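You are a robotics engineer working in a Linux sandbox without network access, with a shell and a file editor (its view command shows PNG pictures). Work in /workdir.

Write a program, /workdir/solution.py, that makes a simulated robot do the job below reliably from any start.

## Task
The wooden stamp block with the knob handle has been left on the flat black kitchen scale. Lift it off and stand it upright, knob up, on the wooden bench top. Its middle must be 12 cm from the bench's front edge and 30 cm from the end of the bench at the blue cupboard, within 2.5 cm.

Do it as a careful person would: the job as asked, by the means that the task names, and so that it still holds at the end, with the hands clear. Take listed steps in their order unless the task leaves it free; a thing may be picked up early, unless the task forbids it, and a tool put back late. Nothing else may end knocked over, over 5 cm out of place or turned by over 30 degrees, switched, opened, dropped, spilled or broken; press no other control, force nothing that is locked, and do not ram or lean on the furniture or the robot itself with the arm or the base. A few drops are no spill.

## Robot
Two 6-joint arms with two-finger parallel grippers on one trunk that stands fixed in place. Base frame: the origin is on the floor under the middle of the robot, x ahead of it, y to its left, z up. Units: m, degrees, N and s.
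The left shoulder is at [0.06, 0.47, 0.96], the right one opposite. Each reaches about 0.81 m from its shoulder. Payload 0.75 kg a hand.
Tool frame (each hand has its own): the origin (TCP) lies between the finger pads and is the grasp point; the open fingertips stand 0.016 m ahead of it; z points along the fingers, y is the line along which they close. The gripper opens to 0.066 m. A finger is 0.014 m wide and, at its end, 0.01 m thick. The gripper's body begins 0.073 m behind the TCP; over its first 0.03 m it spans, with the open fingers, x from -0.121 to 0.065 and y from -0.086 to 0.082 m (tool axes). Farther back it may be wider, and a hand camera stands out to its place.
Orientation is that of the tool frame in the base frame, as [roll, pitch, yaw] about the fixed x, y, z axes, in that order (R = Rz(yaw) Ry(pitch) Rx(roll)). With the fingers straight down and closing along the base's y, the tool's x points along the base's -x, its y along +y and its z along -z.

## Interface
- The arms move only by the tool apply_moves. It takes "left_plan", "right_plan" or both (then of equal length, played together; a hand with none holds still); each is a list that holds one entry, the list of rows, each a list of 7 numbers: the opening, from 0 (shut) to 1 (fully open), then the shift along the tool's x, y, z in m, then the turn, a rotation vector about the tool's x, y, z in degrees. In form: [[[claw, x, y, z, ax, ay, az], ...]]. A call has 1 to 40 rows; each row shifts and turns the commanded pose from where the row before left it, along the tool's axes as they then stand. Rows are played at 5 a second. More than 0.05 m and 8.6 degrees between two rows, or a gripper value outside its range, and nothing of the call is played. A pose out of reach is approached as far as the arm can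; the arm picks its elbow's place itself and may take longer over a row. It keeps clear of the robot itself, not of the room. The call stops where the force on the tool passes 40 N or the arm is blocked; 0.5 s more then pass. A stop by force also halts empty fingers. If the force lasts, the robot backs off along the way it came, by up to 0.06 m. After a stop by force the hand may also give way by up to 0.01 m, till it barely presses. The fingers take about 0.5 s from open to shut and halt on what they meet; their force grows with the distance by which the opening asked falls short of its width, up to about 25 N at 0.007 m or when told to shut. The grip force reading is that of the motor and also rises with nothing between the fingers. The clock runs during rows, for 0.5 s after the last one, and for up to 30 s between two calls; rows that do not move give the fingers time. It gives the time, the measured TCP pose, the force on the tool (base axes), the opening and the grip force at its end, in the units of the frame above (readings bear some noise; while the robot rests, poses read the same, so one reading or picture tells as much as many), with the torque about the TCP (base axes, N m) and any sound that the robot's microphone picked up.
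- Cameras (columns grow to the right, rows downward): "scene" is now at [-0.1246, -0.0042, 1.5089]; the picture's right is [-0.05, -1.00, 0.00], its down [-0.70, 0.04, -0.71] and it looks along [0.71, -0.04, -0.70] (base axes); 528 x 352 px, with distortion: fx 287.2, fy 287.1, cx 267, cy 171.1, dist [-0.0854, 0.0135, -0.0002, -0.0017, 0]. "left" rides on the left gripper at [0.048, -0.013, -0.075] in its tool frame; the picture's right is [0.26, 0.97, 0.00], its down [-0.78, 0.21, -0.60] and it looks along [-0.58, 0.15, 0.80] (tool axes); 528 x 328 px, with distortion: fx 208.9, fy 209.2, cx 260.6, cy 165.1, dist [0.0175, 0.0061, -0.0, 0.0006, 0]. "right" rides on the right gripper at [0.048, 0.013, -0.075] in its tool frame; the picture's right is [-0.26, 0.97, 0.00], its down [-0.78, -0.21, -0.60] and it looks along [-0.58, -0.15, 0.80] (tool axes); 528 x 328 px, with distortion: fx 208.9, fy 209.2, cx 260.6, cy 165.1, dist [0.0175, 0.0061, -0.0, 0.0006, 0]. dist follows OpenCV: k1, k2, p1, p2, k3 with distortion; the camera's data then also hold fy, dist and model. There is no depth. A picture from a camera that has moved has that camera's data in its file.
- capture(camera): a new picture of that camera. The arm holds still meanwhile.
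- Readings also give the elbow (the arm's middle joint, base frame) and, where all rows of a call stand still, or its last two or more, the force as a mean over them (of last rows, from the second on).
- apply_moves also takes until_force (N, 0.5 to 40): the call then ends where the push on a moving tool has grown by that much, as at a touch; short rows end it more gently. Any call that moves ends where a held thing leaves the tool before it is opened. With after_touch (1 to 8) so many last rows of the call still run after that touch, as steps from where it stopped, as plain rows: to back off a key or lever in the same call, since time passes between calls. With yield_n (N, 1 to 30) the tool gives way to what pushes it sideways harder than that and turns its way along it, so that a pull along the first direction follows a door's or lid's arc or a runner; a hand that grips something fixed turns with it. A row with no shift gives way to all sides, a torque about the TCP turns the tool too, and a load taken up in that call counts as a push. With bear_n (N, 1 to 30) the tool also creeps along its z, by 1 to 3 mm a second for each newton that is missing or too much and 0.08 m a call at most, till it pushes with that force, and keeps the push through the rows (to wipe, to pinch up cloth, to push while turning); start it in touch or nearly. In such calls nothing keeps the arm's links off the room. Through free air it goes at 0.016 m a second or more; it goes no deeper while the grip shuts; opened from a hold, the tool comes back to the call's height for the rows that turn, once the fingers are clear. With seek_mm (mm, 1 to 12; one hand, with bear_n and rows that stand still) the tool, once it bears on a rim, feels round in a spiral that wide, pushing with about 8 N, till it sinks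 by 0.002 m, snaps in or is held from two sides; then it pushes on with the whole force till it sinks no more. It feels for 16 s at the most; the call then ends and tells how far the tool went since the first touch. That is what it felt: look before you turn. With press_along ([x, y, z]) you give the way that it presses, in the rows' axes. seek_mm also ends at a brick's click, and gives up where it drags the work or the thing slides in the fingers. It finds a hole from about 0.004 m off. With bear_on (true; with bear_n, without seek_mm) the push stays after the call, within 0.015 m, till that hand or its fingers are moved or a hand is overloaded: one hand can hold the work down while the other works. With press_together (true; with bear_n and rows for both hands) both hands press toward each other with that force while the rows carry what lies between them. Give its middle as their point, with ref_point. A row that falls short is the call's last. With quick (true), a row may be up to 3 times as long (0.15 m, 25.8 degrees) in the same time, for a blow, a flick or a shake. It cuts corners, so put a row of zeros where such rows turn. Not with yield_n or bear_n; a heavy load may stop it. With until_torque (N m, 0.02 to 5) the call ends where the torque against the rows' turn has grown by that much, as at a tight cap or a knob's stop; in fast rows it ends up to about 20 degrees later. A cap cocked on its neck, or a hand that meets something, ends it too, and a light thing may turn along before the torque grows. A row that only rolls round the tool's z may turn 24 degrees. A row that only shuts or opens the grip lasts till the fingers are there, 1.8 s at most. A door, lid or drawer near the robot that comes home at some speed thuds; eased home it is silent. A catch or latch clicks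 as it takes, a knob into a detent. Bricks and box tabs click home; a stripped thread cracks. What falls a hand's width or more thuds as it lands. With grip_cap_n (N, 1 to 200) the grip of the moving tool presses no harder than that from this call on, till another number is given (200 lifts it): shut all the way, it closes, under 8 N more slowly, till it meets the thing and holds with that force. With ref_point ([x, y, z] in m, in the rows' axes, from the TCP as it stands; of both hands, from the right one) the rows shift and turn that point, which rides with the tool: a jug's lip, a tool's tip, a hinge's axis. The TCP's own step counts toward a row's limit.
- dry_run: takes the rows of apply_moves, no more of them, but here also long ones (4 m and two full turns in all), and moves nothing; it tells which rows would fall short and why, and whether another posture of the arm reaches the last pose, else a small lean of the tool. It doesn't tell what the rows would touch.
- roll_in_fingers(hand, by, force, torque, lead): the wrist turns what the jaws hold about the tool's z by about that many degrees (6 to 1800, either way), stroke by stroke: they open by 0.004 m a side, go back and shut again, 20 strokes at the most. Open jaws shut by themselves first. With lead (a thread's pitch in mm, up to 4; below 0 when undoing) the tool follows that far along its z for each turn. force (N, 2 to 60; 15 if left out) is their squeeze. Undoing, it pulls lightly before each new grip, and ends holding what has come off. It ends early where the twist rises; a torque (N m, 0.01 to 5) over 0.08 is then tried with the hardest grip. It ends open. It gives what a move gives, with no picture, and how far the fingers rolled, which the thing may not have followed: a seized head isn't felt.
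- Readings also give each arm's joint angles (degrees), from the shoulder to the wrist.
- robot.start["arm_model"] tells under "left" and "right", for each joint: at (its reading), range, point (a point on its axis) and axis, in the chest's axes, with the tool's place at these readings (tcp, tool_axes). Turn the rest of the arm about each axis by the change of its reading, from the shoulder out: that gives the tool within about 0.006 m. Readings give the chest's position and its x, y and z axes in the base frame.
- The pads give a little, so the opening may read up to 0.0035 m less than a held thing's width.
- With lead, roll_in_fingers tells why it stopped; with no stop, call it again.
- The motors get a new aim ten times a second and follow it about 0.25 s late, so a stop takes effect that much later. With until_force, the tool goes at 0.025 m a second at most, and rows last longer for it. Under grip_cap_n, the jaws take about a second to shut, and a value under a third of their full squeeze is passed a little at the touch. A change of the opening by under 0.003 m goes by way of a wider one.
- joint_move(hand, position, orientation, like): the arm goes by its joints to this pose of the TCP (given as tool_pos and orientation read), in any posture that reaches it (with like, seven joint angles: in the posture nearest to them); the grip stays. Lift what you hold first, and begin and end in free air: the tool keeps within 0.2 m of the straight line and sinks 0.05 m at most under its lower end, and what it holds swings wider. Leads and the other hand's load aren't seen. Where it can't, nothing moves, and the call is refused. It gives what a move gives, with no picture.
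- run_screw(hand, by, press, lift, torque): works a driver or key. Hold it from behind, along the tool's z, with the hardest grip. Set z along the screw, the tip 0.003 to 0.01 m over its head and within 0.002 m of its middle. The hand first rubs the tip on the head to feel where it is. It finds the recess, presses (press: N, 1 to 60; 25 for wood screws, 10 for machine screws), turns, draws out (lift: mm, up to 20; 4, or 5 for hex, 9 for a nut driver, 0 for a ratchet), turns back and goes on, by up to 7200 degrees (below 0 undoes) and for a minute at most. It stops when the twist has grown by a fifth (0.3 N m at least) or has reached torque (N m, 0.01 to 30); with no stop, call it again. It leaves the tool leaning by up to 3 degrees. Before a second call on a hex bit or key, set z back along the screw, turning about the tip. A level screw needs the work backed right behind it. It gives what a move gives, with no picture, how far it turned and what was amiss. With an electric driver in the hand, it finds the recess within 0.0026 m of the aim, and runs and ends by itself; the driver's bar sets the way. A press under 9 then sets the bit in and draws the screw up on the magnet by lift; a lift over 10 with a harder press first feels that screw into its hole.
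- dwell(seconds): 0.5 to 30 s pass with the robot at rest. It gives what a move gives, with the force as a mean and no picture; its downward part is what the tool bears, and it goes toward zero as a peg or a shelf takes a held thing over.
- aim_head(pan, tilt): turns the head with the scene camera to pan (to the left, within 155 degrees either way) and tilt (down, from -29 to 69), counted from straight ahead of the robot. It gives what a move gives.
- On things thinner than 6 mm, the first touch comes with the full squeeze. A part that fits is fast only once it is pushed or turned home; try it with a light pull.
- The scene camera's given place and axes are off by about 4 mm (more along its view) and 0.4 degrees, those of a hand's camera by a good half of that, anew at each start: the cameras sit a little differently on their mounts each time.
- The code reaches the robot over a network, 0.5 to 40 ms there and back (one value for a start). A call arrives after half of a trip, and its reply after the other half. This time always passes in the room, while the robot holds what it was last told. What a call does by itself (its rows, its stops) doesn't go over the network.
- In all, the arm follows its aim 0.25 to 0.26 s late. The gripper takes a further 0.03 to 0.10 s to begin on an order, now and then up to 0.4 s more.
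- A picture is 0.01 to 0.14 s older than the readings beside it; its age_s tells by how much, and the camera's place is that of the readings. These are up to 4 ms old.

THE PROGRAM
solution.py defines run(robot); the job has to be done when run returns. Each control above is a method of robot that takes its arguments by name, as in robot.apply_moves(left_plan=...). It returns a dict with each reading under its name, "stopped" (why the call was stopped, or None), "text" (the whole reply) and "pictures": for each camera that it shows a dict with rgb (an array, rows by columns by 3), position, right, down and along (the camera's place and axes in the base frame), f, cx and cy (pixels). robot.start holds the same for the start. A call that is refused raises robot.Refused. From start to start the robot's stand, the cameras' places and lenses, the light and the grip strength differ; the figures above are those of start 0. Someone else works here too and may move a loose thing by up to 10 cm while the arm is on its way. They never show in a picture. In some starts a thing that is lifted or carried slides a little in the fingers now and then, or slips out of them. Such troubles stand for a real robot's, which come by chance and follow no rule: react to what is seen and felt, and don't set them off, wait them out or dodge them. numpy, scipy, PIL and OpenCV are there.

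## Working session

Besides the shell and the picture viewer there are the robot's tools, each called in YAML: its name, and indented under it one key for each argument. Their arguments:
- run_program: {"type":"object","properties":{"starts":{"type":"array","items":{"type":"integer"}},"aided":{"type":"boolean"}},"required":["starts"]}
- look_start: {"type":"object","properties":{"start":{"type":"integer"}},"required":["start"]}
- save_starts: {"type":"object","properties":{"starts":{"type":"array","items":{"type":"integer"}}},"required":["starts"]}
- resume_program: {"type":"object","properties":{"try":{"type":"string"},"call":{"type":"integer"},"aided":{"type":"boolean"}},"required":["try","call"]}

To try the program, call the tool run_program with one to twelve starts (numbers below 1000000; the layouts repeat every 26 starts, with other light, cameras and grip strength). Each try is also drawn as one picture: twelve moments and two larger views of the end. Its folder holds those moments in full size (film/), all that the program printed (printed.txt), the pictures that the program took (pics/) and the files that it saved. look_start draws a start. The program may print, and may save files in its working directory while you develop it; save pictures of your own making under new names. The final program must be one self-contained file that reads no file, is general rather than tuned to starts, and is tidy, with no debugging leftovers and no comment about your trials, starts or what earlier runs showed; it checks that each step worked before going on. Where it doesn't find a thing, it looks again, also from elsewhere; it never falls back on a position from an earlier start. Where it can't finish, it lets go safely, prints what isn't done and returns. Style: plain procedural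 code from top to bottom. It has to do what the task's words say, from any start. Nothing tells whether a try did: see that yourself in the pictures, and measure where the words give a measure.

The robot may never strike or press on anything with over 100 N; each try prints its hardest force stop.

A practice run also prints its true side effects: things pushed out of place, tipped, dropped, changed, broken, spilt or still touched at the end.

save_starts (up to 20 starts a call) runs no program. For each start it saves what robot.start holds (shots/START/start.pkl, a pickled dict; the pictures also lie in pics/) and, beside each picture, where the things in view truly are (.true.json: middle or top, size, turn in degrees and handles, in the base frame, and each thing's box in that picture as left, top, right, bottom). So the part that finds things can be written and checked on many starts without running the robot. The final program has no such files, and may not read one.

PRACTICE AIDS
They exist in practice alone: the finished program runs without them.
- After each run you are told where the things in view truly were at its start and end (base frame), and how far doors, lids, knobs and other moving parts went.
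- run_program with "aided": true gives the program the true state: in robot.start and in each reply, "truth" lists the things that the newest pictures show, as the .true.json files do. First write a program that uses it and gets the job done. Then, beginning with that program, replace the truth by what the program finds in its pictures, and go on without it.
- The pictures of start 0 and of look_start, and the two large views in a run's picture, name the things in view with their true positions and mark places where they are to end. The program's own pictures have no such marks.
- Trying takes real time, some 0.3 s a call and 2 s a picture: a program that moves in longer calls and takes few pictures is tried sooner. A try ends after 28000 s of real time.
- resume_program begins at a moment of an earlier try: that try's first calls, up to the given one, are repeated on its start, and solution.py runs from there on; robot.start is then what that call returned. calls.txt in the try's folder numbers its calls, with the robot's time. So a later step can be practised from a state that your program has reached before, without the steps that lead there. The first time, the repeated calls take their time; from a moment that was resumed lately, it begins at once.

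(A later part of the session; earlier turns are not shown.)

```bash
cd /workdir && cat dev/hook.py dev/topple.py dev/show.py; ls; ls runs | tail -20
```

```text
# ---- development logging
import pickle as _pk
_run = run
def run(robot):
    log = open('log.txt', 'w'); pics = []; st = {'n': 0, 'last': robot.start}
    np.set_printoptions(precision=4, suppress=True, linewidth=200)
    class Proxy:
        Refused = robot.Refused
        start = robot.start
        def __getattr__(self, name):
            def call(**kw):
                r = getattr(robot, name)(**kw); st['n'] += 1
                tr = [t for t in r.get('truth', []) if t['name'] == 'rubber stamp']
                tr = f" TRUE {tr[0]['handles'][0]} yaw {tr[0]['yaw']} tilt {tr[0]['tilt']}" if tr else ''
                if name in ('apply_moves', 'joint_move'):
                    h = kw.get('hand') or ('left' if 'left_plan' in kw else 'right')
                    extra = [l for l in r['text'].split('\n') if ':' not in l or 'sound' in l or 'hear' in l]
                    print(st['n'], name[:5], h[0], r['clock'], r[h + '_tool_pos'], r[h + '_orientation'], 'F', r[h + '_contact_force'], 'w', r[h + '_gripper_width'], r['stopped'] or '', extra or '', tr, file=log, flush=True)
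                    st['last'] = r
                elif name == 'capture':
                    print(st['n'], 'capture', kw['camera'], tr, file=log, flush=True)
                return r
            return call
    def wrap(name, show):
        f = globals()[name]
        def g(*a, **k):
            r = f(*a, **k); print('   ', name, None if r is None else show(r), file=log, flush=True); return r
        globals()[name] = g
    sp = lambda p: f"{p[0]} axis {np.degrees(p[1][:2, 2]).round()} yaw {heading_of(p[1][:, 0]):.0f}"
    wrap('find_stamp', lambda s: f"{sp(s['pose'])} stands {s['stands']} on {s['support']:.3f}")
    wrap('refind_stamp', sp); wrap('find_held_stamp', sp); wrap('find_bench', lambda b: b['corner'])
    wrap('choose_grips', lambda g: f'{g[0]["hand"]} {g[1].round()} {g[2].round()}')
    if 'prelude' in globals(): prelude(Proxy(), log)
    _run(Proxy())

# ---- practice only: tip the stamp over first
def prelude(robot, log):
    import os, re
    seed = int(abs(robot.start['left_tool_pos'][0] * 1e4 + robot.start['right_tool_pos'][1] * 1e5))
    rng = np.random.default_rng(seed + SEED)
    left, right = arms = [new_arm(robot, "left"), new_arm(robot, "right")]
    go_to_rest(robot, right); go_to_rest(robot, left)
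    pic, bench, stamp = look_with_head(robot)
    spot = bench_point(bench, FROM_FRONT, FROM_END)
    arm, take, put = choose_grips(arms, stamp, spot)
    pose = reach_for_knob(robot, arm, bench, stamp, leaning(*take))
    held = in_tool(arm, pose)
    set_claw(robot, arm, 0.0)
    move(robot, arm, arm['pos'] + 0.05 * UP)
    f = rng.choice([0.05, 0.25, 0.4, 0.55, 0.75, 0.95]); side = rng.choice([-1, 1]); yaw = rng.uniform(-25, 5)
    side = 1 if f < 0.3 else -1 if f > 0.7 else side
    place = stamp['pose'][0] * (1 - f) + spot * f; place[2] = 0.918 + 0.02 if f < 0.5 else 0.92
    rot = turn(np.radians(yaw) * UP) @ turn([np.radians(side * 42), 0, 0]) @ leaning(*take)
    if side < 0: rot = turn(np.radians(yaw) * UP) @ turn([np.radians(-42), 0, 0]) @ leaning(*take)
    goal = hand_over(place, rot, held)
    move(robot, arm, np.r_[goal[:2], arm['pos'][2]], leaning(*take), 0.02)
    move(robot, arm, goal, rot, 0.02)
    set_claw(robot, arm, 1.0)
    move(robot, arm, arm['pos'] + 0.05 * UP - 0.04 * rot[:, 2])
    withdraw(robot, arm)
    print('PRELUDE DONE', f, side, yaw, file=log)
    robot.start.update({k: v for k, v in robot.dwell(seconds=0.5).items() if 'tool_pos' in k or 'orientation' in k})
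import sys,re
# condensed log: after the prelude, the vision results, grips, and the calls where the opening changes or something stops
for d in sys.argv[1:]:
    print('==',d); t=open(d+'/log.txt').read()
    if 'PRELUDE DONE' in t: t=t[t.index('PRELUDE DONE'):]
    lastw=None; true=''
    for l in t.split('\n'):
        m=re.search(r'TRUE.*',l); true=m.group(0) if m else true
        if 'find_stamp' in l and 'refind' not in l or 'choose' in l or 'held_stamp' in l or 'PRELUDE' in l or 'None' in l: print(l.strip()[:95], true if 'find' in l else '')
        m=re.search(r' w ([\d.\-]+)',l)
        if m:
            w=float(m.group(1))
            if 'stop' in l or "['" in l or (lastw is not None and abs(w-lastw)>0.002): print(' ',re.sub(r'\] \[.*?\] F','] F',l.replace('apply ',''))[:260])
            lastw=w
dev
pics
runs
shots
solution.py
start0
008_start31
008_start32
008_start33
008_start34
008_start35
008_start36
009_start0
009_start1
009_start14
009_start28
010_start0
010_start1
010_start2
010_start3
011_start1
011_start30
011_start4
011_start5
011_start6
011_start7
```

```bash
cd /workdir && cat dev/main.py dev/hook.py > solution.py && python -c "import ast;ast.parse(open('solution.py').read())" && python -m pyflakes dev/main.py 2>&1 | head
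```

```text
python3.13: No module named pyflakes
```

run_program:
  starts: [28,0,4,14]
  aided: true

```text
start 28: the program ran to its end; ended at 47 s after 44 calls; force stops 0; side effects: none; picture: runs/012_start28/film.png
truly, at the start (base frame, m): rubber stamp middle [0.462, 0.2, 0.957], turned 0.0 degrees; packing bench top top [0.619, 0.4, 0.9], turned -90.0 degrees; kitchen scale middle [0.444, 0.2, 0.909], turned -90.0 degrees; kitchen scale tare button middle [0.358, 0.145, 0.919], slid to -0.0 (shut 0.0, open 0.002); lot card middle [0.384, 0.43, 0.901], turned -90.0 degrees; large sizing ring middle [0.66, 0.136, 0.949], turned 0.0 degrees; marker pen middle [0.674, 0.3, 0.909], turned -82.0 degrees; right packing bench drawer middle [0.492, 0.071, 0.778], slid to 0.0 (shut 0.0, open 0.415); lot card middle [0.394, 0.58, 0.901], turned -86.0 degrees; ink pad middle [0.584, 0.54, 0.908], turned 0.0 degrees; small onion middle [0.657, -0.094, 0.938], turned 0.0 degrees; onion middle [0.666, -0.024, 0.941], turned 0.0 degrees; onion middle [0.664, -0.191, 0.939], turned 0.0 degrees; onion middle [0.732, 0.02, 0.944], turned 0.0 degrees
truly, at the end (base frame, m): rubber stamp middle [0.427, -0.039, 0.939], turned -13.0 degrees; packing bench top top [0.619, 0.4, 0.9], turned -90.0 degrees; lot card middle [0.384, 0.43, 0.901], turned -90.0 degrees; lot card middle [0.394, 0.58, 0.901], turned -86.0 degrees; kitchen scale middle [0.444, 0.2, 0.909], turned -90.0 degrees; kitchen scale tare button middle [0.358, 0.145, 0.919], slid to -0.0 (shut 0.0, open 0.002); ink pad middle [0.584, 0.54, 0.908], turned 0.0 degrees
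truly, parts that move: kitchen scale tare button slides from 0 (shut) to 2 (open) mm: -0 at the start, -0 to -0 on the way, -0 at the end; right packing bench drawer slides from 0 (shut) to 415 (open) mm: 0 at the start, 0 to 0 on the way, 0 at the end
Attempt 1: the stamp slipped out of the fingers in the lift.
Done: the stamp stands 12.4 cm from the front edge and 30.4 cm from the end at the cupboard.

start 0: the program ran to its end; ended at 33 s after 30 calls; force stops 0; side effects: none; picture: runs/012_start0/film.png
truly, at the start (base frame, m): rubber stamp middle [0.462, 0.15, 0.957], turned 0.0 degrees; packing bench top top [0.619, 0.35, 0.9], turned -90.0 degrees; kitchen scale tare button middle [0.358, 0.095, 0.919], slid to -0.0 (shut 0.0, open 0.002); kitchen scale middle [0.444, 0.15, 0.909], turned -90.0 degrees; lot card middle [0.384, 0.38, 0.901], turned -90.0 degrees; large sizing ring middle [0.66, 0.086, 0.949], turned 0.0 degrees; right packing bench drawer middle [0.492, 0.021, 0.778], slid to 0.0 (shut 0.0, open 0.415); lot card middle [0.394, 0.53, 0.901], turned -86.0 degrees; marker pen middle [0.674, 0.25, 0.909], turned -82.0 degrees; small onion middle [0.657, -0.144, 0.938], turned 0.0 degrees; ink pad middle [0.584, 0.49, 0.908], turned 0.0 degrees; onion middle [0.666, -0.074, 0.941], turned 0.0 degrees
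truly, at the end (base frame, m): rubber stamp middle [0.423, -0.102, 0.939], turned -19.0 degrees; packing bench top top [0.619, 0.35, 0.9], turned -90.0 degrees; lot card middle [0.384, 0.38, 0.901], turned -90.0 degrees; lot card middle [0.394, 0.53, 0.901], turned -86.0 degrees; ink pad middle [0.584, 0.49, 0.908], turned 0.0 degrees; kitchen scale middle [0.444, 0.15, 0.909], turned -90.0 degrees; kitchen scale tare button middle [0.358, 0.095, 0.919], slid to -0.0 (shut 0.0, open 0.002)
truly, parts that move: kitchen scale tare button slides from 0 (shut) to 2 (open) mm: -0 at the start, -0 to -0 on the way, -0 at the end; right packing bench drawer slides from 0 (shut) to 415 (open) mm: 0 at the start, 0 to 0 on the way, 0 at the end
Done: the stamp stands 12.4 cm from the front edge and 29.8 cm from the end at the cupboard.

start 4: the program ran to its end; ended at 32 s after 29 calls; force stops 0; side effects: none; picture: runs/012_start4/film.png
truly, at the start (base frame, m): rubber stamp middle [0.512, 0.2, 0.957], turned 0.0 degrees; packing bench top top [0.669, 0.4, 0.9], turned -90.0 degrees; kitchen scale tare button middle [0.408, 0.145, 0.919], slid to -0.0 (shut 0.0, open 0.002); kitchen scale middle [0.494, 0.2, 0.909], turned -90.0 degrees; lot card middle [0.434, 0.43, 0.901], turned -90.0 degrees; lot card middle [0.444, 0.58, 0.901], turned -86.0 degrees; large sizing ring middle [0.71, 0.136, 0.949], turned 0.0 degrees; right packing bench drawer middle [0.542, 0.071, 0.778], slid to 0.0 (shut 0.0, open 0.415); marker pen middle [0.724, 0.3, 0.909], turned -82.0 degrees; ink pad middle [0.634, 0.54, 0.908], turned 0.0 degrees; small onion middle [0.707, -0.094, 0.938], turned 0.0 degrees
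truly, at the end (base frame, m): rubber stamp middle [0.472, -0.053, 0.939], turned -22.0 degrees; packing bench top top [0.669, 0.4, 0.9], turned -90.0 degrees; lot card middle [0.434, 0.43, 0.901], turned -90.0 degrees; lot card middle [0.444, 0.58, 0.901], turned -86.0 degrees; kitchen scale middle [0.494, 0.2, 0.909], turned -90.0 degrees; ink pad middle [0.634, 0.54, 0.908], turned 0.0 degrees
truly, parts that move: kitchen scale tare button slides from 0 (shut) to 2 (open) mm: -0 at the start, -0 to -0 on the way, -0 at the end; right packing bench drawer slides from 0 (shut) to 415 (open) mm: 0 at the start, 0 to 0 on the way, 0 at the end
Done: the stamp stands 12.3 cm from the front edge and 29.4 cm from the end at the cupboard.

start 14: the program ran to its end; ended at 30 s after 29 calls; force stops 0; side effects: none; picture: runs/012_start14/film.png
truly, at the start (base frame, m): rubber stamp middle [0.462, 0.2, 0.957], turned 0.0 degrees; packing bench top top [0.619, 0.4, 0.9], turned -90.0 degrees; kitchen scale tare button middle [0.358, 0.145, 0.919], slid to -0.0 (shut 0.0, open 0.002); kitchen scale middle [0.444, 0.2, 0.909], turned -90.0 degrees; lot card middle [0.384, 0.43, 0.901], turned -90.0 degrees; large sizing ring middle [0.66, 0.136, 0.949], turned 0.0 degrees; right packing bench drawer middle [0.492, 0.071, 0.778], slid to 0.0 (shut 0.0, open 0.415); small onion middle [0.657, -0.094, 0.938], turned 0.0 degrees; onion middle [0.666, -0.024, 0.941], turned 0.0 degrees; marker pen middle [0.674, 0.3, 0.909], turned -82.0 degrees; onion middle [0.664, -0.191, 0.939], turned 0.0 degrees
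truly, at the end (base frame, m): rubber stamp middle [0.414, -0.049, 0.939], turned -20.0 degrees; packing bench top top [0.619, 0.4, 0.9], turned -90.0 degrees; lot card middle [0.384, 0.43, 0.901], turned -90.0 degrees; lot card middle [0.394, 0.58, 0.901], turned -86.0 degrees; kitchen scale middle [0.444, 0.2, 0.909], turned -90.0 degrees; ink pad middle [0.584, 0.54, 0.908], turned 0.0 degrees
truly, parts that move: kitchen scale tare button slides from 0 (shut) to 2 (open) mm: -0 at the start, -0 to -0 on the way, -0 at the end; right packing bench drawer slides from 0 (shut) to 415 (open) mm: 0 at the start, 0 to 0 on the way, 0 at the end
Done: the stamp stands 11.5 cm from the front edge and 29.6 cm from the end at the cupboard.
```

View /workdir/runs/012_start28/film.png

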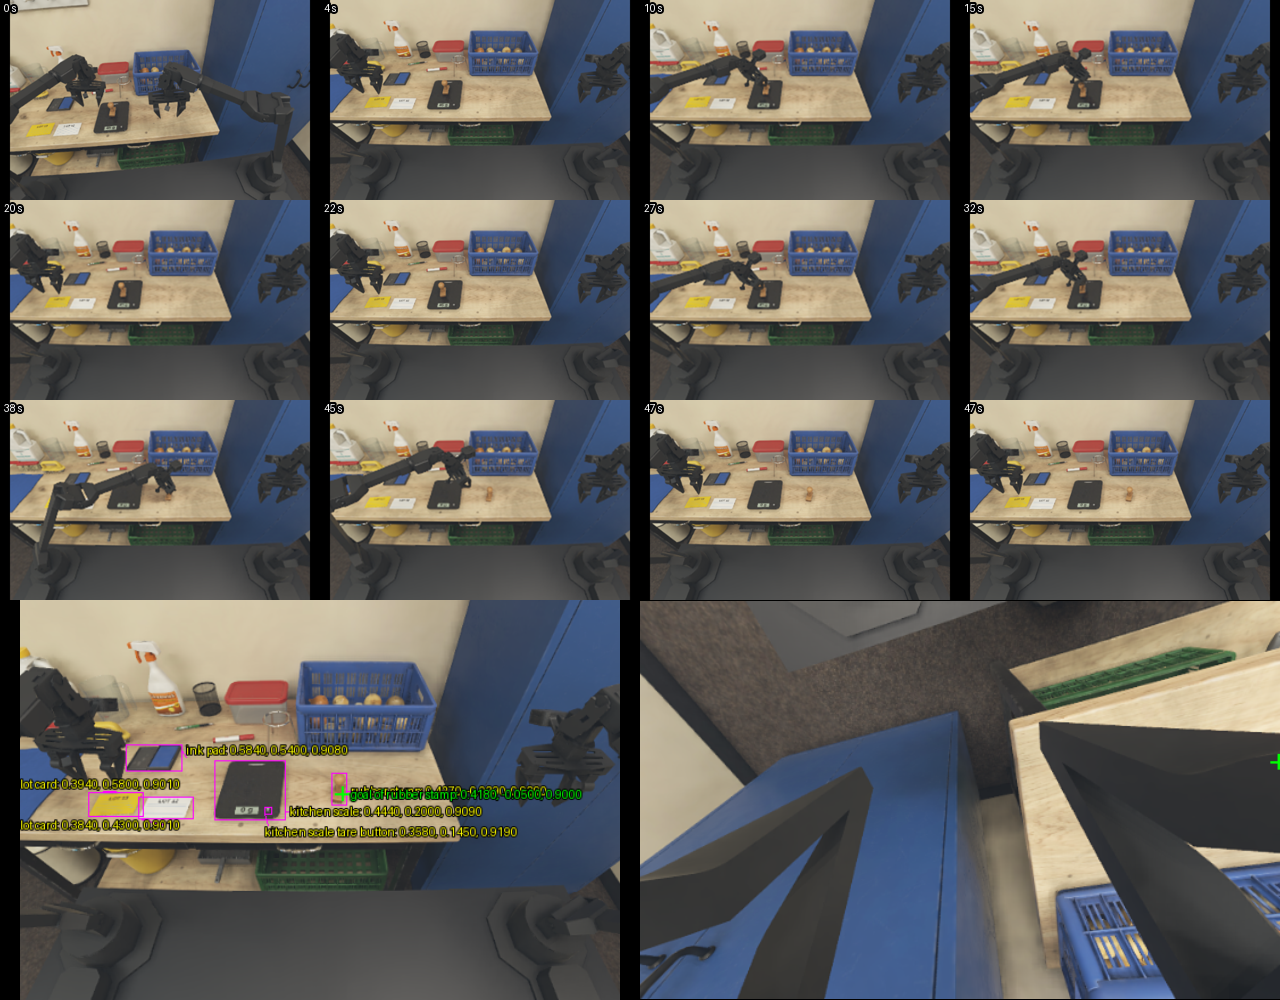

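```bash
cd /workdir && cat runs/012_start28/log.txt | cut -c1-220
```

```text
1 joint r 1.8 [0.2239, -0.3972, 1.118] [-179.7, -0.5, -180.0] F [8.7, 5.3, 8.2] w 0.066    TRUE [0.462, 0.2, 0.979] yaw 0.0 tilt 0
2 joint l 3.1 [0.2749, 0.4382, 1.116] [179.8, -0.7, 179.9] F [10.4, -1.4, 5.8] w 0.0659    TRUE [0.462, 0.2, 0.979] yaw 0.0 tilt 0
4 capture scene  TRUE [0.462, 0.2, 0.979] yaw 0.0 tilt 0
    find_bench [ 0.2905 -0.3442  0.9   ]
    find_stamp [0.4492 0.1938 0.979 ] axis [0. 0.] yaw -170 stands True on 0.918
    choose_grips left [-35.  35.   0.] [-56.  35.   0.]
5 apply l 7.8 [0.3793, 0.2437, 1.0536] [-179.9, 34.5, 145.1] F [1.3, -0.5, 6.7] w 0.0659    TRUE [0.462, 0.2, 0.979] yaw 0.0 tilt 0
6 capture left  TRUE [0.462, 0.2, 0.979] yaw 0.0 tilt 0
    refind_stamp [0.4662 0.1852 0.9944] axis [-0.  6.] yaw -179
7 apply l 9.8 [0.4368, 0.2048, 1.0208] [179.8, 33.7, 144.4] F [-11.9, 7.0, -2.7] w 0.0659    TRUE [0.462, 0.2, 0.979] yaw 0.0 tilt 0
8 capture left  TRUE [0.462, 0.2, 0.979] yaw 0.0 tilt 0
    refind_stamp [0.4624 0.1906 0.9896] axis [-1.  6.] yaw -177
9 apply l 11.2 [0.4562, 0.1952, 0.998] [179.8, 33.7, 144.4] F [-13.0, 7.0, -1.7] w 0.0659    TRUE [0.462, 0.2, 0.979] yaw 0.0 tilt 0
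10 capture left  TRUE [0.462, 0.2, 0.979] yaw 0.0 tilt 0
    refind_stamp [0.4609 0.1929 0.9884] axis [-1.  6.] yaw -177
11 apply l 12.3 [0.4647, 0.1911, 0.9814] [179.8, 33.8, 144.4] F [-11.0, 6.3, 0.1] w 0.0659    TRUE [0.462, 0.2, 0.979] yaw 0.0 tilt 0
12 capture left  TRUE [0.462, 0.2, 0.979] yaw 0.0 tilt 0
    refind_stamp [0.4607 0.1944 0.9865] axis [-2.  6.] yaw -177
13 apply l 13.4 [0.4656, 0.1908, 0.9818] [179.8, 34.1, 144.3] F [-4.9, 4.3, 1.6] w 0.0297    TRUE [0.462, 0.199, 0.979] yaw 0.0 tilt 0
14 apply l 14.9 [0.4676, 0.19, 1.0078] [179.8, 32.1, 144.4] F [2.5, 0.9, -8.8] w 0.0002    TRUE [0.443, 0.214, 0.979] yaw 7.0 tilt 0
15 apply l 15.7 [0.4678, 0.1888, 1.0131] [-179.9, 32.6, 144.6] F [3.9, -2.4, 6.5] w 0.0002 stopped in row 2 (left hand): the held thing left the tool; the commanded pose is now the measured one   TRUE [0.443, 0.214, 0.97
16 apply l 16.8 [0.4678, 0.1891, 1.0122] [180.0, 32.7, 144.5] F [-1.4, 0.0, 1.6] w 0.0655    TRUE [0.443, 0.214, 0.979] yaw 7.0 tilt 0
17 apply l 18.9 [0.4069, 0.254, 1.0893] [179.9, 31.8, 144.4] F [11.8, -9.2, 4.5] w 0.0655    TRUE [0.443, 0.214, 0.979] yaw 7.0 tilt 0
18 joint l 20.5 [0.2747, 0.4383, 1.1154] [-179.9, -0.9, 179.7] F [11.3, -2.1, 6.1] w 0.0655    TRUE [0.443, 0.214, 0.979] yaw 7.0 tilt 0
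20 capture scene  TRUE [0.443, 0.214, 0.979] yaw 7.0 tilt 0
    find_bench [ 0.2908 -0.3443  0.9   ]
    find_stamp [0.4302 0.2074 0.979 ] axis [0. 0.] yaw 15 stands True on 0.918
    choose_grips left [-35.  35.   0.] [-56.  35.   0.]
21 apply l 24.9 [0.3611, 0.259, 1.0557] [179.9, 34.4, 145.2] F [0.5, 1.0, 7.3] w 0.0655    TRUE [0.443, 0.214, 0.979] yaw 7.0 tilt 0
22 capture left  TRUE [0.443, 0.214, 0.979] yaw 7.0 tilt 0
    refind_stamp [0.4455 0.2005 0.9941] axis [-1.  6.] yaw 9
23 apply l 27.0 [0.4155, 0.2201, 1.0197] [180.0, 33.9, 144.6] F [-10.6, 7.9, -2.5] w 0.0655    TRUE [0.443, 0.214, 0.979] yaw 7.0 tilt 0
24 capture left  TRUE [0.443, 0.214, 0.979] yaw 7.0 tilt 0
    refind_stamp [0.4429 0.2048 0.9895] axis [-1.  6.] yaw 10
25 apply l 28.2 [0.4353, 0.2086, 0.9972] [180.0, 33.9, 144.5] F [-11.7, 6.6, -1.7] w 0.0655    TRUE [0.443, 0.214, 0.979] yaw 7.0 tilt 0
26 capture left  TRUE [0.443, 0.214, 0.979] yaw 7.0 tilt 0
    refind_stamp [0.4414 0.2068 0.9882] axis [-1.  6.] yaw 10
27 apply l 29.3 [0.4445, 0.2048, 0.9809] [-180.0, 34.0, 144.5] F [-7.5, 4.0, 1.3] w 0.0655    TRUE [0.443, 0.214, 0.979] yaw 7.0 tilt 0
28 capture left  TRUE [0.443, 0.214, 0.979] yaw 7.0 tilt 0
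    refind_stamp [0.4415 0.2082 0.9867] axis [-2.  6.] yaw 10
29 apply l 30.9 [0.4452, 0.2049, 0.9804] [179.9, 34.0, 144.4] F [-8.0, 7.3, 1.3] w 0.03    TRUE [0.442, 0.213, 0.979] yaw 7.0 tilt 0
30 apply l 32.4 [0.4484, 0.2032, 1.0073] [179.9, 32.2, 144.4] F [1.1, -1.1, -9.7] w 0.03    TRUE [0.446, 0.212, 1.006] yaw 7.0 tilt 2
31 capture left  TRUE [0.446, 0.212, 1.006] yaw 7.0 tilt 2
    find_held_stamp [0.4437 0.2053 1.0137] axis [-0.  5.] yaw 11
32 apply l 35.9 [0.4261, -0.0434, 0.9884] [-179.9, 33.6, 124.5] F [-13.6, 18.8, -5.3] w 0.0299    TRUE [0.428, -0.031, 0.985] yaw -13.0 tilt 3
33 capture left  TRUE [0.428, -0.031, 0.985] yaw -13.0 tilt 3
    find_held_stamp [ 0.4221 -0.0392  0.9952] axis [3. 8.] yaw -10
34 apply l 37.2 [0.4259, -0.0476, 0.9765] [-179.9, 33.9, 124.3] F [2.3, -3.5, 6.7] w 0.0299    TRUE [0.427, -0.035, 0.973] yaw -13.0 tilt 3
35 apply l 37.9 [0.4261, -0.0483, 0.9727] [-179.9, 34.0, 124.3] F [2.7, -3.2, 6.1] w 0.0299    TRUE [0.427, -0.036, 0.969] yaw -13.0 tilt 3
36 apply l 38.7 [0.4257, -0.0475, 0.9662] [-179.9, 33.8, 124.3] F [2.9, -1.7, 5.0] w 0.0299    TRUE [0.427, -0.035, 0.963] yaw -13.0 tilt 3
37 apply l 39.4 [0.4268, -0.0491, 0.9654] [-180.0, 34.5, 124.3] F [6.8, -9.8, 11.0] w 0.0299    TRUE [0.428, -0.036, 0.962] yaw -13.0 tilt 3
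38 apply l 40.1 [0.4272, -0.0496, 0.9652] [179.9, 35.0, 124.1] F [11.3, -14.7, 14.1] w 0.0299    TRUE [0.428, -0.037, 0.962] yaw -13.0 tilt 3
39 apply l 40.9 [0.4273, -0.0496, 0.9654] [179.8, 35.1, 124.0] F [7.4, -8.9, 7.6] w 0.0299    TRUE [0.428, -0.037, 0.962] yaw -13.0 tilt 3
40 apply l 41.8 [0.4254, -0.048, 0.9615] [179.9, 34.3, 124.0] F [-4.3, 7.2, 1.1] w 0.0657    TRUE [0.427, -0.039, 0.961] yaw -13.0 tilt 0
41 apply l 44.5 [0.3791, 0.0704, 1.0696] [-180.0, 33.0, 124.1] F [11.4, -14.4, 3.3] w 0.0657    TRUE [0.427, -0.039, 0.961] yaw -13.0 tilt 0
42 joint l 46.1 [0.2749, 0.4384, 1.1159] [179.9, -0.6, 179.5] F [10.9, -2.3, 6.5] w 0.0657    TRUE [0.427, -0.039, 0.961] yaw -13.0 tilt 0
44 capture scene  TRUE [0.427, -0.039, 0.961] yaw -13.0 tilt 0
    find_bench [ 0.2908 -0.3443  0.9   ]
    find_stamp [ 0.414  -0.0404  0.961 ] axis [0. 0.] yaw 168 stands True on 0.900
```

```bash
cd /workdir && python - <<'E'
s=open('dev/topple.py').read()
s=s.replace("    side = 1 if f < 0.3 else -1 if f > 0.7 else side\n","    f = rng.choice(FS); side = rng.choice(SIDES)\n")
open('dev/topple2.py','w').write(s)
E
(cat dev/main.py; echo "SEED=3; FS=[0.0,0.05,0.1]; SIDES=[1]"; cat dev/topple2.py dev/hook.py) > solution.py
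```

```text
(no output)
```

run_program:
  starts: [1,2,3,5]
  aided: true

```text
start 1: the program ran to its end; ended at 181 s after 112 calls; force stops 0; side effects: none; picture: runs/013_start1/film.png
truly, at the start (base frame, m): rubber stamp middle [0.512, 0.2, 0.957], turned 0.0 degrees; packing bench top top [0.669, 0.4, 0.9], turned -90.0 degrees; kitchen scale tare button middle [0.408, 0.145, 0.919], slid to -0.0 (shut 0.0, open 0.002); kitchen scale middle [0.494, 0.2, 0.909], turned -90.0 degrees; lot card middle [0.434, 0.43, 0.901], turned -90.0 degrees; lot card middle [0.444, 0.58, 0.901], turned -86.0 degrees; large sizing ring middle [0.71, 0.136, 0.949], turned 0.0 degrees; right packing bench drawer middle [0.542, 0.071, 0.778], slid to 0.0 (shut 0.0, open 0.415); marker pen middle [0.724, 0.3, 0.909], turned -82.0 degrees; ink pad middle [0.634, 0.54, 0.908], turned 0.0 degrees
truly, at the end (base frame, m): rubber stamp middle [0.436, 0.231, 0.934], turned -13.0 degrees; packing bench top top [0.669, 0.4, 0.9], turned -90.0 degrees; lot card middle [0.434, 0.43, 0.901], turned -90.0 degrees; lot card middle [0.444, 0.58, 0.901], turned -86.0 degrees; kitchen scale tare button middle [0.408, 0.145, 0.919], slid to -0.0 (shut 0.0, open 0.002); kitchen scale middle [0.494, 0.2, 0.909], turned -90.0 degrees; ink pad middle [0.634, 0.54, 0.908], turned 0.0 degrees
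truly, parts that move: kitchen scale tare button slides from 0 (shut) to 2 (open) mm: -0 at the start, -0 to -0 on the way, -0 at the end; right packing bench drawer slides from 0 (shut) to 415 (open) mm: 0 at the start, 0 to 0 on the way, 0 at the end
Attempt 1: the hand did not find the stamp where it had been seen.
Attempt 2: the hand did not find the stamp where it had been seen.
Attempt 3: the hand did not find the stamp where it had been seen.
Attempt 4: the hand did not find the stamp where it had been seen.
Attempt 5: the hand did not find the stamp where it had been seen.
Attempt 6: the hand did not find the stamp where it had been seen.
Attempt 7: the hand did not find the stamp where it had been seen.
Attempt 8: the hand did not find the stamp where it had been seen.
Attempt 9: the hand did not find the stamp where it had been seen.
Attempt 10: the hand did not find the stamp where it had been seen.
Not done: the stamp lies 7.8 cm from the front edge and 56.8 cm from the end at the cupboard.

start 2: the program ran to its end; ended at 175 s after 112 calls; force stops 0; side effects: none; picture: runs/013_start2/film.png
truly, at the start (base frame, m): rubber stamp middle [0.462, 0.2, 0.957], turned 0.0 degrees; packing bench top top [0.619, 0.4, 0.9], turned -90.0 degrees; kitchen scale tare button middle [0.358, 0.145, 0.919], slid to -0.0 (shut 0.0, open 0.002); kitchen scale middle [0.444, 0.2, 0.909], turned -90.0 degrees; lot card middle [0.384, 0.43, 0.901], turned -90.0 degrees; right packing bench drawer middle [0.492, 0.071, 0.778], slid to 0.0 (shut 0.0, open 0.415); small onion middle [0.657, -0.094, 0.938], turned 0.0 degrees; large sizing ring middle [0.66, 0.136, 0.949], turned 0.0 degrees; onion middle [0.666, -0.024, 0.941], turned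 0.0 degrees; onion middle [0.664, -0.191, 0.939], turned 0.0 degrees; lot card middle [0.394, 0.58, 0.901], turned -86.0 degrees
truly, at the end (base frame, m): rubber stamp middle [0.478, 0.211, 0.934], turned -5.0 degrees; packing bench top top [0.619, 0.4, 0.9], turned -90.0 degrees; lot card middle [0.384, 0.43, 0.901], turned -90.0 degrees; lot card middle [0.394, 0.58, 0.901], turned -86.0 degrees; kitchen scale middle [0.444, 0.2, 0.909], turned -90.0 degrees; ink pad middle [0.584, 0.54, 0.908], turned 0.0 degrees
truly, parts that move: kitchen scale tare button slides from 0 (shut) to 2 (open) mm: -0 at the start, -0 to -0 on the way, -0 at the end; right packing bench drawer slides from 0 (shut) to 415 (open) mm: 0 at the start, 0 to 0 on the way, 0 at the end
Attempt 1: the hand did not find the stamp where it had been seen.
Attempt 2: the hand did not find the stamp where it had been seen.
Attempt 3: the hand did not find the stamp where it had been seen.
Attempt 4: the hand did not find the stamp where it had been seen.
Attempt 5: the hand did not find the stamp where it had been seen.
Attempt 6: the hand did not find the stamp where it had been seen.
Attempt 7: the hand did not find the stamp where it had been seen.
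Attempt 8: the hand did not find the stamp where it had been seen.
Attempt 9: the hand did not find the stamp where it had been seen.
Attempt 10: the hand did not find the stamp where it had been seen.
Not done: the stamp lies 18.4 cm from the front edge and 51.6 cm from the end at the cupboard.

start 3: the program ran to its end; ended at 183 s after 112 calls; force stops 0; side effects: none; picture: runs/013_start3/film.png
truly, at the start (base frame, m): rubber stamp middle [0.462, 0.15, 0.957], turned 0.0 degrees; packing bench top top [0.619, 0.35, 0.9], turned -90.0 degrees; kitchen scale tare button middle [0.358, 0.095, 0.919], slid to -0.0 (shut 0.0, open 0.002); lot card middle [0.394, 0.53, 0.901], turned -86.0 degrees; microfibre cloth middle [0.485, 0.919, 0.903]; kitchen scale middle [0.444, 0.15, 0.909], turned -90.0 degrees; left packing bench drawer middle [0.492, 0.679, 0.778], slid to 0.0 (shut 0.0, open 0.415); right packing bench drawer middle [0.492, 0.021, 0.778], slid to 0.0 (shut 0.0, open 0.415); scrubbing brush middle [0.674, 0.683, 0.942], turned -90.0 degrees; lot card middle [0.384, 0.38, 0.901], turned -90.0 degrees; small onion middle [0.657, -0.144, 0.938], turned 0.0 degrees; ink pad middle [0.584, 0.49, 0.908], turned 0.0 degrees; onion middle [0.666, -0.074, 0.941], turned 0.0 degrees; large sizing ring middle [0.66, 0.086, 0.949], turned 0.0 degrees; onion middle [0.664, -0.241, 0.939], turned 0.0 degrees; hand brush middle [0.709, 0.95, 0.939], turned -90.0 degrees
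truly, at the end (base frame, m): rubber stamp middle [0.46, 0.126, 0.934], turned -20.0 degrees; packing bench top top [0.619, 0.35, 0.9], turned -90.0 degrees; lot card middle [0.384, 0.38, 0.901], turned -90.0 degrees; lot card middle [0.394, 0.53, 0.901], turned -86.0 degrees; ink pad middle [0.584, 0.49, 0.908], turned 0.0 degrees; kitchen scale middle [0.444, 0.15, 0.909], turned -90.0 degrees
truly, parts that move: kitchen scale tare button slides from 0 (shut) to 2 (open) mm: -0 at the start, -0 to -0 on the way, -0 at the end; left packing bench drawer slides from 0 (shut) to 415 (open) mm: 0 at the start, 0 to 0 on the way, 0 at the end; right packing bench drawer slides from 0 (shut) to 415 (open) mm: 0 at the start, 0 to 0 on the way, 0 at the end
Attempt 1: the hand did not find the stamp where it had been seen.
Attempt 2: the hand did not find the stamp where it had been seen.
Attempt 3: the hand did not find the stamp where it had been seen.
Attempt 4: the hand did not find the stamp where it had been seen.
Attempt 5: the hand did not find the stamp where it had been seen.
Attempt 6: the hand did not find the stamp where it had been seen.
Attempt 7: the hand did not find the stamp where it had been seen.
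Attempt 8: the hand did not find the stamp where it had been seen.
Attempt 9: the hand did not find the stamp where it had been seen.
Attempt 10: the hand did not find the stamp where it had been seen.
Not done: the stamp lies 15.3 cm from the front edge and 51.3 cm from the end at the cupboard.

start 5: the program ran to its end; ended at 175 s after 112 calls; force stops 0; side effects: none; picture: runs/013_start5/film.png
truly, at the start (base frame, m): rubber stamp middle [0.462, 0.2, 0.957], turned 0.0 degrees; packing bench top top [0.619, 0.4, 0.9], turned -90.0 degrees; kitchen scale tare button middle [0.358, 0.145, 0.919], slid to -0.0 (shut 0.0, open 0.002); kitchen scale middle [0.444, 0.2, 0.909], turned -90.0 degrees; lot card middle [0.384, 0.43, 0.901], turned -90.0 degrees; right packing bench drawer middle [0.492, 0.071, 0.778], slid to 0.0 (shut 0.0, open 0.415); large sizing ring middle [0.66, 0.136, 0.949], turned 0.0 degrees; small onion middle [0.657, -0.094, 0.938], turned 0.0 degrees; onion middle [0.666, -0.024, 0.941], turned 0.0 degrees; onion middle [0.664, -0.191, 0.939], turned 0.0 degrees
truly, at the end (base frame, m): rubber stamp middle [0.458, 0.171, 0.934], turned -4.0 degrees; packing bench top top [0.619, 0.4, 0.9], turned -90.0 degrees; lot card middle [0.384, 0.43, 0.901], turned -90.0 degrees; lot card middle [0.394, 0.58, 0.901], turned -86.0 degrees; kitchen scale middle [0.444, 0.2, 0.909], turned -90.0 degrees; kitchen scale tare button middle [0.358, 0.145, 0.919], slid to -0.0 (shut 0.0, open 0.002); ink pad middle [0.584, 0.54, 0.908], turned 0.0 degrees
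truly, parts that move: kitchen scale tare button slides from 0 (shut) to 2 (open) mm: -0 at the start, -0 to -0 on the way, -0 at the end; right packing bench drawer slides from 0 (shut) to 415 (open) mm: 0 at the start, 0 to 0 on the way, 0 at the end
Attempt 1: the hand did not find the stamp where it had been seen.
Attempt 2: the hand did not find the stamp where it had been seen.
Attempt 3: the hand did not find the stamp where it had been seen.
Attempt 4: the hand did not find the stamp where it had been seen.
Attempt 5: the hand did not find the stamp where it had been seen.
Attempt 6: the hand did not find the stamp where it had been seen.
Attempt 7: the hand did not find the stamp where it had been seen.
Attempt 8: the hand did not find the stamp where it had been seen.
Attempt 9: the hand did not find the stamp where it had been seen.
Attempt 10: the hand did not find the stamp where it had been seen.
Not done: the stamp lies 15.4 cm from the front edge and 51.3 cm from the end at the cupboard.
```

```bash
cd /workdir && for s in 1 2 3 5; do echo == $s; sed -n '/PRELUDE/,$p' runs/013_start$s/log.txt | head -22 | cut -c1-200; done; ls runs/013_start2/pics | head -40
```

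```text
== 1
PRELUDE DONE 0.0 1 -11.948827672429585
22 joint r 24.4 [0.2213, -0.3994, 1.1167] [-179.7, -0.8, 179.7] F [4.0, 1.7, 1.5] w 0.066    TRUE [0.499, 0.178, 0.934] yaw -14.0 tilt 89
23 joint l 25.1 [0.2732, 0.4394, 1.1162] [179.7, -0.8, 179.6] F [8.6, -3.2, 6.5] w 0.066    TRUE [0.499, 0.178, 0.934] yaw -14.0 tilt 89
25 capture scene  TRUE [0.499, 0.178, 0.934] yaw -14.0 tilt 89
    find_bench [ 0.3548 -0.3451  0.9   ]
    find_stamp [0.5075 0.1839 0.9331] axis [-15. -55.] yaw -15 stands False on 0.918
    choose_grips left [-105.   40.    0.] [-100   40    0]
26 apply l 30.9 [0.531, 0.2729, 1.013] [-178.6, 39.6, 76.3] F [-21.1, 4.1, -5.5] w 0.066    TRUE [0.498, 0.178, 0.934] yaw -13.0 tilt 89
27 capture left  TRUE [0.498, 0.178, 0.934] yaw -13.0 tilt 89
    refind_stamp None
28 apply l 33.4 [0.4937, 0.3374, 1.0836] [-177.1, 40.5, 76.4] F [23.3, -0.6, 7.0] w 0.066    TRUE [0.431, 0.21, 0.934] yaw -13.0 tilt 89
29 joint l 35.5 [0.2724, 0.4393, 1.1167] [-180.0, -1.2, 179.6] F [9.3, -0.4, 9.7] w 0.066    TRUE [0.431, 0.21, 0.934] yaw -13.0 tilt 89
31 capture scene  TRUE [0.431, 0.21, 0.934] yaw -13.0 tilt 89
    find_bench [ 0.3548 -0.3451  0.9   ]
    find_stamp [0.4389 0.2166 0.9331] axis [-14. -56.] yaw -14 stands False on 0.918
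    choose_grips left [-104.   40.    0.] [-100   40    0]
32 apply l 41.7 [0.4589, 0.3073, 1.0145] [-178.7, 39.6, 77.3] F [-16.7, 1.2, -4.9] w 0.066    TRUE [0.431, 0.21, 0.934] yaw -13.0 tilt 89
33 capture left  TRUE [0.431, 0.21, 0.934] yaw -13.0 tilt 89
    refind_stamp None
34 apply l 43.9 [0.4381, 0.3642, 1.0876] [-177.7, 40.3, 77.5] F [18.2, -1.4, 2.7] w 0.066    TRUE [0.431, 0.21, 0.934] yaw -13.0 tilt 89
35 joint l 46.0 [0.2743, 0.4396, 1.1168] [179.9, -1.0, 179.8] F [10.2, 0.2, 6.6] w 0.066    TRUE [0.431, 0.21, 0.934] yaw -13.0 tilt 89
37 capture scene  TRUE [0.431, 0.21, 0.934] yaw -13.0 tilt 89
== 2
PRELUDE DONE 0.0 1 -9.516921944852134
22 joint r 24.3 [0.2214, -0.3998, 1.1165] [-179.8, -0.9, 179.9] F [4.5, 2.1, 2.2] w 0.0659    TRUE [0.476, 0.189, 0.934] yaw -5.0 tilt 89
23 joint l 25.0 [0.2741, 0.4396, 1.1155] [179.9, -1.1, 179.7] F [9.9, -2.7, 5.6] w 0.0656    TRUE [0.476, 0.189, 0.934] yaw -5.0 tilt 89
25 capture scene  TRUE [0.476, 0.189, 0.934] yaw -5.0 tilt 89
    find_bench [ 0.3043 -0.346   0.9   ]
    find_stamp [0.4786 0.1972 0.9331] axis [ -7. -57.] yaw -7 stands False on 0.918
    choose_grips left [-97.  40.   0.] [-120   40    0]
26 apply l 30.5 [0.4866, 0.2905, 1.0143] [-178.8, 39.3, 84.1] F [-16.6, 2.4, -4.4] w 0.0656    TRUE [0.476, 0.189, 0.934] yaw -5.0 tilt 89
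27 capture left  TRUE [0.476, 0.189, 0.934] yaw -5.0 tilt 89
    refind_stamp None
28 apply l 32.9 [0.4565, 0.3524, 1.0845] [-176.9, 40.1, 84.7] F [19.3, -0.1, 6.4] w 0.0656    TRUE [0.476, 0.189, 0.934] yaw -5.0 tilt 89
29 joint l 34.9 [0.2747, 0.4397, 1.1156] [-180.0, -1.1, 180.0] F [12.0, -1.2, 6.3] w 0.0656    TRUE [0.476, 0.189, 0.934] yaw -5.0 tilt 89
31 capture scene  TRUE [0.476, 0.189, 0.934] yaw -5.0 tilt 89
    find_bench [ 0.3043 -0.346   0.9   ]
    find_stamp [0.4782 0.197  0.9331] axis [ -7. -57.] yaw -7 stands False on 0.918
    choose_grips left [-97.  40.   0.] [-120   40    0]
32 apply l 40.3 [0.4883, 0.2894, 1.0149] [-178.9, 39.4, 84.1] F [-16.9, 2.0, -4.4] w 0.0656    TRUE [0.476, 0.189, 0.934] yaw -5.0 tilt 89
33 capture left  TRUE [0.476, 0.189, 0.934] yaw -5.0 tilt 89
    refind_stamp None
34 apply l 42.7 [0.4553, 0.3515, 1.0856] [-177.0, 40.2, 84.7] F [18.3, 0.5, 5.2] w 0.0656    TRUE [0.476, 0.189, 0.934] yaw -5.0 tilt 89
35 joint l 44.7 [0.2745, 0.4394, 1.1159] [-179.8, -1.1, 179.9] F [10.3, -0.7, 7.3] w 0.0656    TRUE [0.476, 0.189, 0.934] yaw -5.0 tilt 89
37 capture scene  TRUE [0.476, 0.189, 0.934] yaw -5.0 tilt 89
== 3
PRELUDE DONE 0.1 1 -18.41799663620073
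22 joint r 25.7 [0.2213, -0.3997, 1.1167] [-179.8, -0.5, 179.9] F [3.0, 1.8, -0.1] w 0.066    TRUE [0.453, 0.106, 0.934] yaw -20.0 tilt 89
23 joint l 26.5 [0.2739, 0.4393, 1.115] [179.7, -0.8, 179.5] F [10.6, -2.7, 5.7] w 0.0659    TRUE [0.453, 0.106, 0.934] yaw -20.0 tilt 89
25 capture scene  TRUE [0.453, 0.106, 0.934] yaw -20.0 tilt 89
    find_bench [ 0.3069 -0.3923  0.9   ]
    find_stamp [0.4666 0.1124 0.9331] axis [-21. -53.] yaw -22 stands False on 0.918
    choose_grips left [-112.   40.    0.] [-100   40    0]
26 apply l 32.4 [0.4988, 0.1995, 1.0131] [-178.5, 39.4, 69.8] F [-21.9, 6.3, -5.7] w 0.0659    TRUE [0.453, 0.106, 0.934] yaw -20.0 tilt 89
27 capture left  TRUE [0.453, 0.106, 0.934] yaw -20.0 tilt 89
    refind_stamp None
28 apply l 34.8 [0.473, 0.2762, 1.0822] [-176.9, 40.2, 70.1] F [24.0, -3.5, 7.8] w 0.0659    TRUE [0.453, 0.106, 0.934] yaw -20.0 tilt 89
29 joint l 36.8 [0.2734, 0.4391, 1.1164] [-180.0, -1.2, 179.6] F [10.3, -2.6, 9.7] w 0.0659    TRUE [0.453, 0.106, 0.934] yaw -20.0 tilt 89
31 capture scene  TRUE [0.453, 0.106, 0.934] yaw -20.0 tilt 89
    find_bench [ 0.3069 -0.3923  0.9   ]
    find_stamp [0.4677 0.1127 0.9331] axis [-21. -53.] yaw -21 stands False on 0.918
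    choose_grips left [-111.   40.    0.] [-100   40    0]
32 apply l 43.2 [0.4997, 0.198, 1.0135] [-178.8, 39.6, 69.7] F [-23.0, 7.0, -6.6] w 0.0659    TRUE [0.453, 0.106, 0.934] yaw -20.0 tilt 89
33 capture left  TRUE [0.453, 0.106, 0.934] yaw -20.0 tilt 89
    refind_stamp None
34 apply l 45.6 [0.4735, 0.2765, 1.0822] [-176.8, 40.3, 70.5] F [23.7, -3.3, 7.8] w 0.0659    TRUE [0.453, 0.106, 0.934] yaw -20.0 tilt 89
35 joint l 47.6 [0.2732, 0.4386, 1.1159] [-179.9, -1.4, 179.5] F [11.5, -2.3, 9.3] w 0.0659    TRUE [0.453, 0.106, 0.934] yaw -20.0 tilt 89
37 capture scene  TRUE [0.453, 0.106, 0.934] yaw -20.0 tilt 89
== 5
PRELUDE DONE 0.05 1 -7.307582831320438
22 joint r 24.8 [0.2213, -0.3997, 1.1165] [-179.6, -0.8, 179.8] F [4.9, 1.5, 0.9] w 0.0661    TRUE [0.457, 0.15, 0.934] yaw -4.0 tilt 89
23 joint l 25.5 [0.274, 0.4392, 1.1153] [179.6, -0.9, 179.8] F [10.6, -2.7, 4.1] w 0.0652    TRUE [0.457, 0.15, 0.934] yaw -4.0 tilt 89
25 capture scene  TRUE [0.457, 0.15, 0.934] yaw -4.0 tilt 89
    find_bench [ 0.3011 -0.3479  0.9   ]
    find_stamp [0.4593 0.1496 0.9331] axis [ -5. -57.] yaw -5 stands False on 0.918
    choose_grips left [-95.  40.   0.] [-120   40    0]
26 apply l 31.1 [0.4655, 0.2417, 1.0155] [-179.1, 39.3, 85.8] F [-14.8, 4.1, -3.6] w 0.0652    TRUE [0.457, 0.15, 0.934] yaw -4.0 tilt 89
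27 capture left  TRUE [0.457, 0.15, 0.934] yaw -4.0 tilt 89
    refind_stamp None
28 apply l 33.5 [0.4377, 0.3129, 1.0865] [-177.6, 39.8, 86.4] F [16.4, -2.5, 3.9] w 0.0652    TRUE [0.457, 0.15, 0.934] yaw -4.0 tilt 89
29 joint l 35.5 [0.274, 0.4395, 1.1158] [-179.9, -0.9, 179.9] F [10.9, -0.7, 7.2] w 0.0652    TRUE [0.457, 0.15, 0.934] yaw -4.0 tilt 89
31 capture scene  TRUE [0.457, 0.15, 0.934] yaw -4.0 tilt 89
    find_bench [ 0.3011 -0.3479  0.9   ]
    find_stamp [0.4592 0.1497 0.9331] axis [ -5. -57.] yaw -5 stands False on 0.918
    choose_grips left [-95.  40.   0.] [-120   40    0]
32 apply l 41.8 [0.4644, 0.2426, 1.0148] [-179.2, 39.4, 85.6] F [-15.4, 4.2, -4.2] w 0.0652    TRUE [0.457, 0.15, 0.934] yaw -4.0 tilt 89
33 capture left  TRUE [0.457, 0.15, 0.934] yaw -4.0 tilt 89
    refind_stamp None
34 apply l 44.1 [0.4379, 0.3133, 1.0857] [-177.4, 39.8, 86.5] F [16.7, -2.7, 3.6] w 0.0652    TRUE [0.457, 0.15, 0.934] yaw -4.0 tilt 89
35 joint l 46.1 [0.2741, 0.4396, 1.1155] [-180.0, -0.8, 179.8] F [9.8, 0.0, 6.0] w 0.0652    TRUE [0.457, 0.15, 0.934] yaw -4.0 tilt 89
37 capture scene  TRUE [0.457, 0.15, 0.934] yaw -4.0 tilt 89
000_left.json
000_left.png
000_right.json
000_right.png
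000_scene.json
000_scene.png
004_scene.json
004_scene.png
006_left.json
006_left.png
009_left.json
009_left.png
011_left.json
011_left.png
013_left.json
013_left.png
028_scene.json
028_scene.png
030_left.json
030_left.png
035_scene.json
035_scene.png
037_left.json
037_left.png
042_scene.json
042_scene.png
044_left.json
044_left.png
048_left.json
048_left.png
053_scene.json
053_scene.png
055_left.json
055_left.png
060_left.json
060_left.png
065_scene.json
065_scene.png
067_left.json
067_left.png
```

```bash
cd /workdir && ls runs/013_start1/pics | sed -n 15,24p; ls runs/013_start3/pics | sed -n 15,24p; ls runs/013_start5/pics | sed -n 15,24p; python - <<'E'
import cv2,glob,numpy as np
ims=[]
for s in (1,2,3,5):
    fs=sorted(glob.glob(f'runs/013_start{s}/pics/*_left.png'))
    ims.append(cv2.imread(fs[5])); print(fs[5])
cv2.imwrite('pics/d_case.png',np.vstack([np.hstack(ims[:2]),np.hstack(ims[2:])]))
E
```

```text
013_left.json
013_left.png
028_scene.json
028_scene.png
030_left.json
030_left.png
035_scene.json
035_scene.png
038_left.json
038_left.png
013_left.json
013_left.png
029_scene.json
029_scene.png
031_left.json
031_left.png
036_scene.json
036_scene.png
039_left.json
039_left.png
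013_left.json
013_left.png
029_scene.json
029_scene.png
031_left.json
031_left.png
036_scene.json
036_scene.png
039_left.json
039_left.png
runs/013_start1/pics/030_left.png
runs/013_start2/pics/030_left.png
runs/013_start3/pics/031_left.png
runs/013_start5/pics/031_left.png
```

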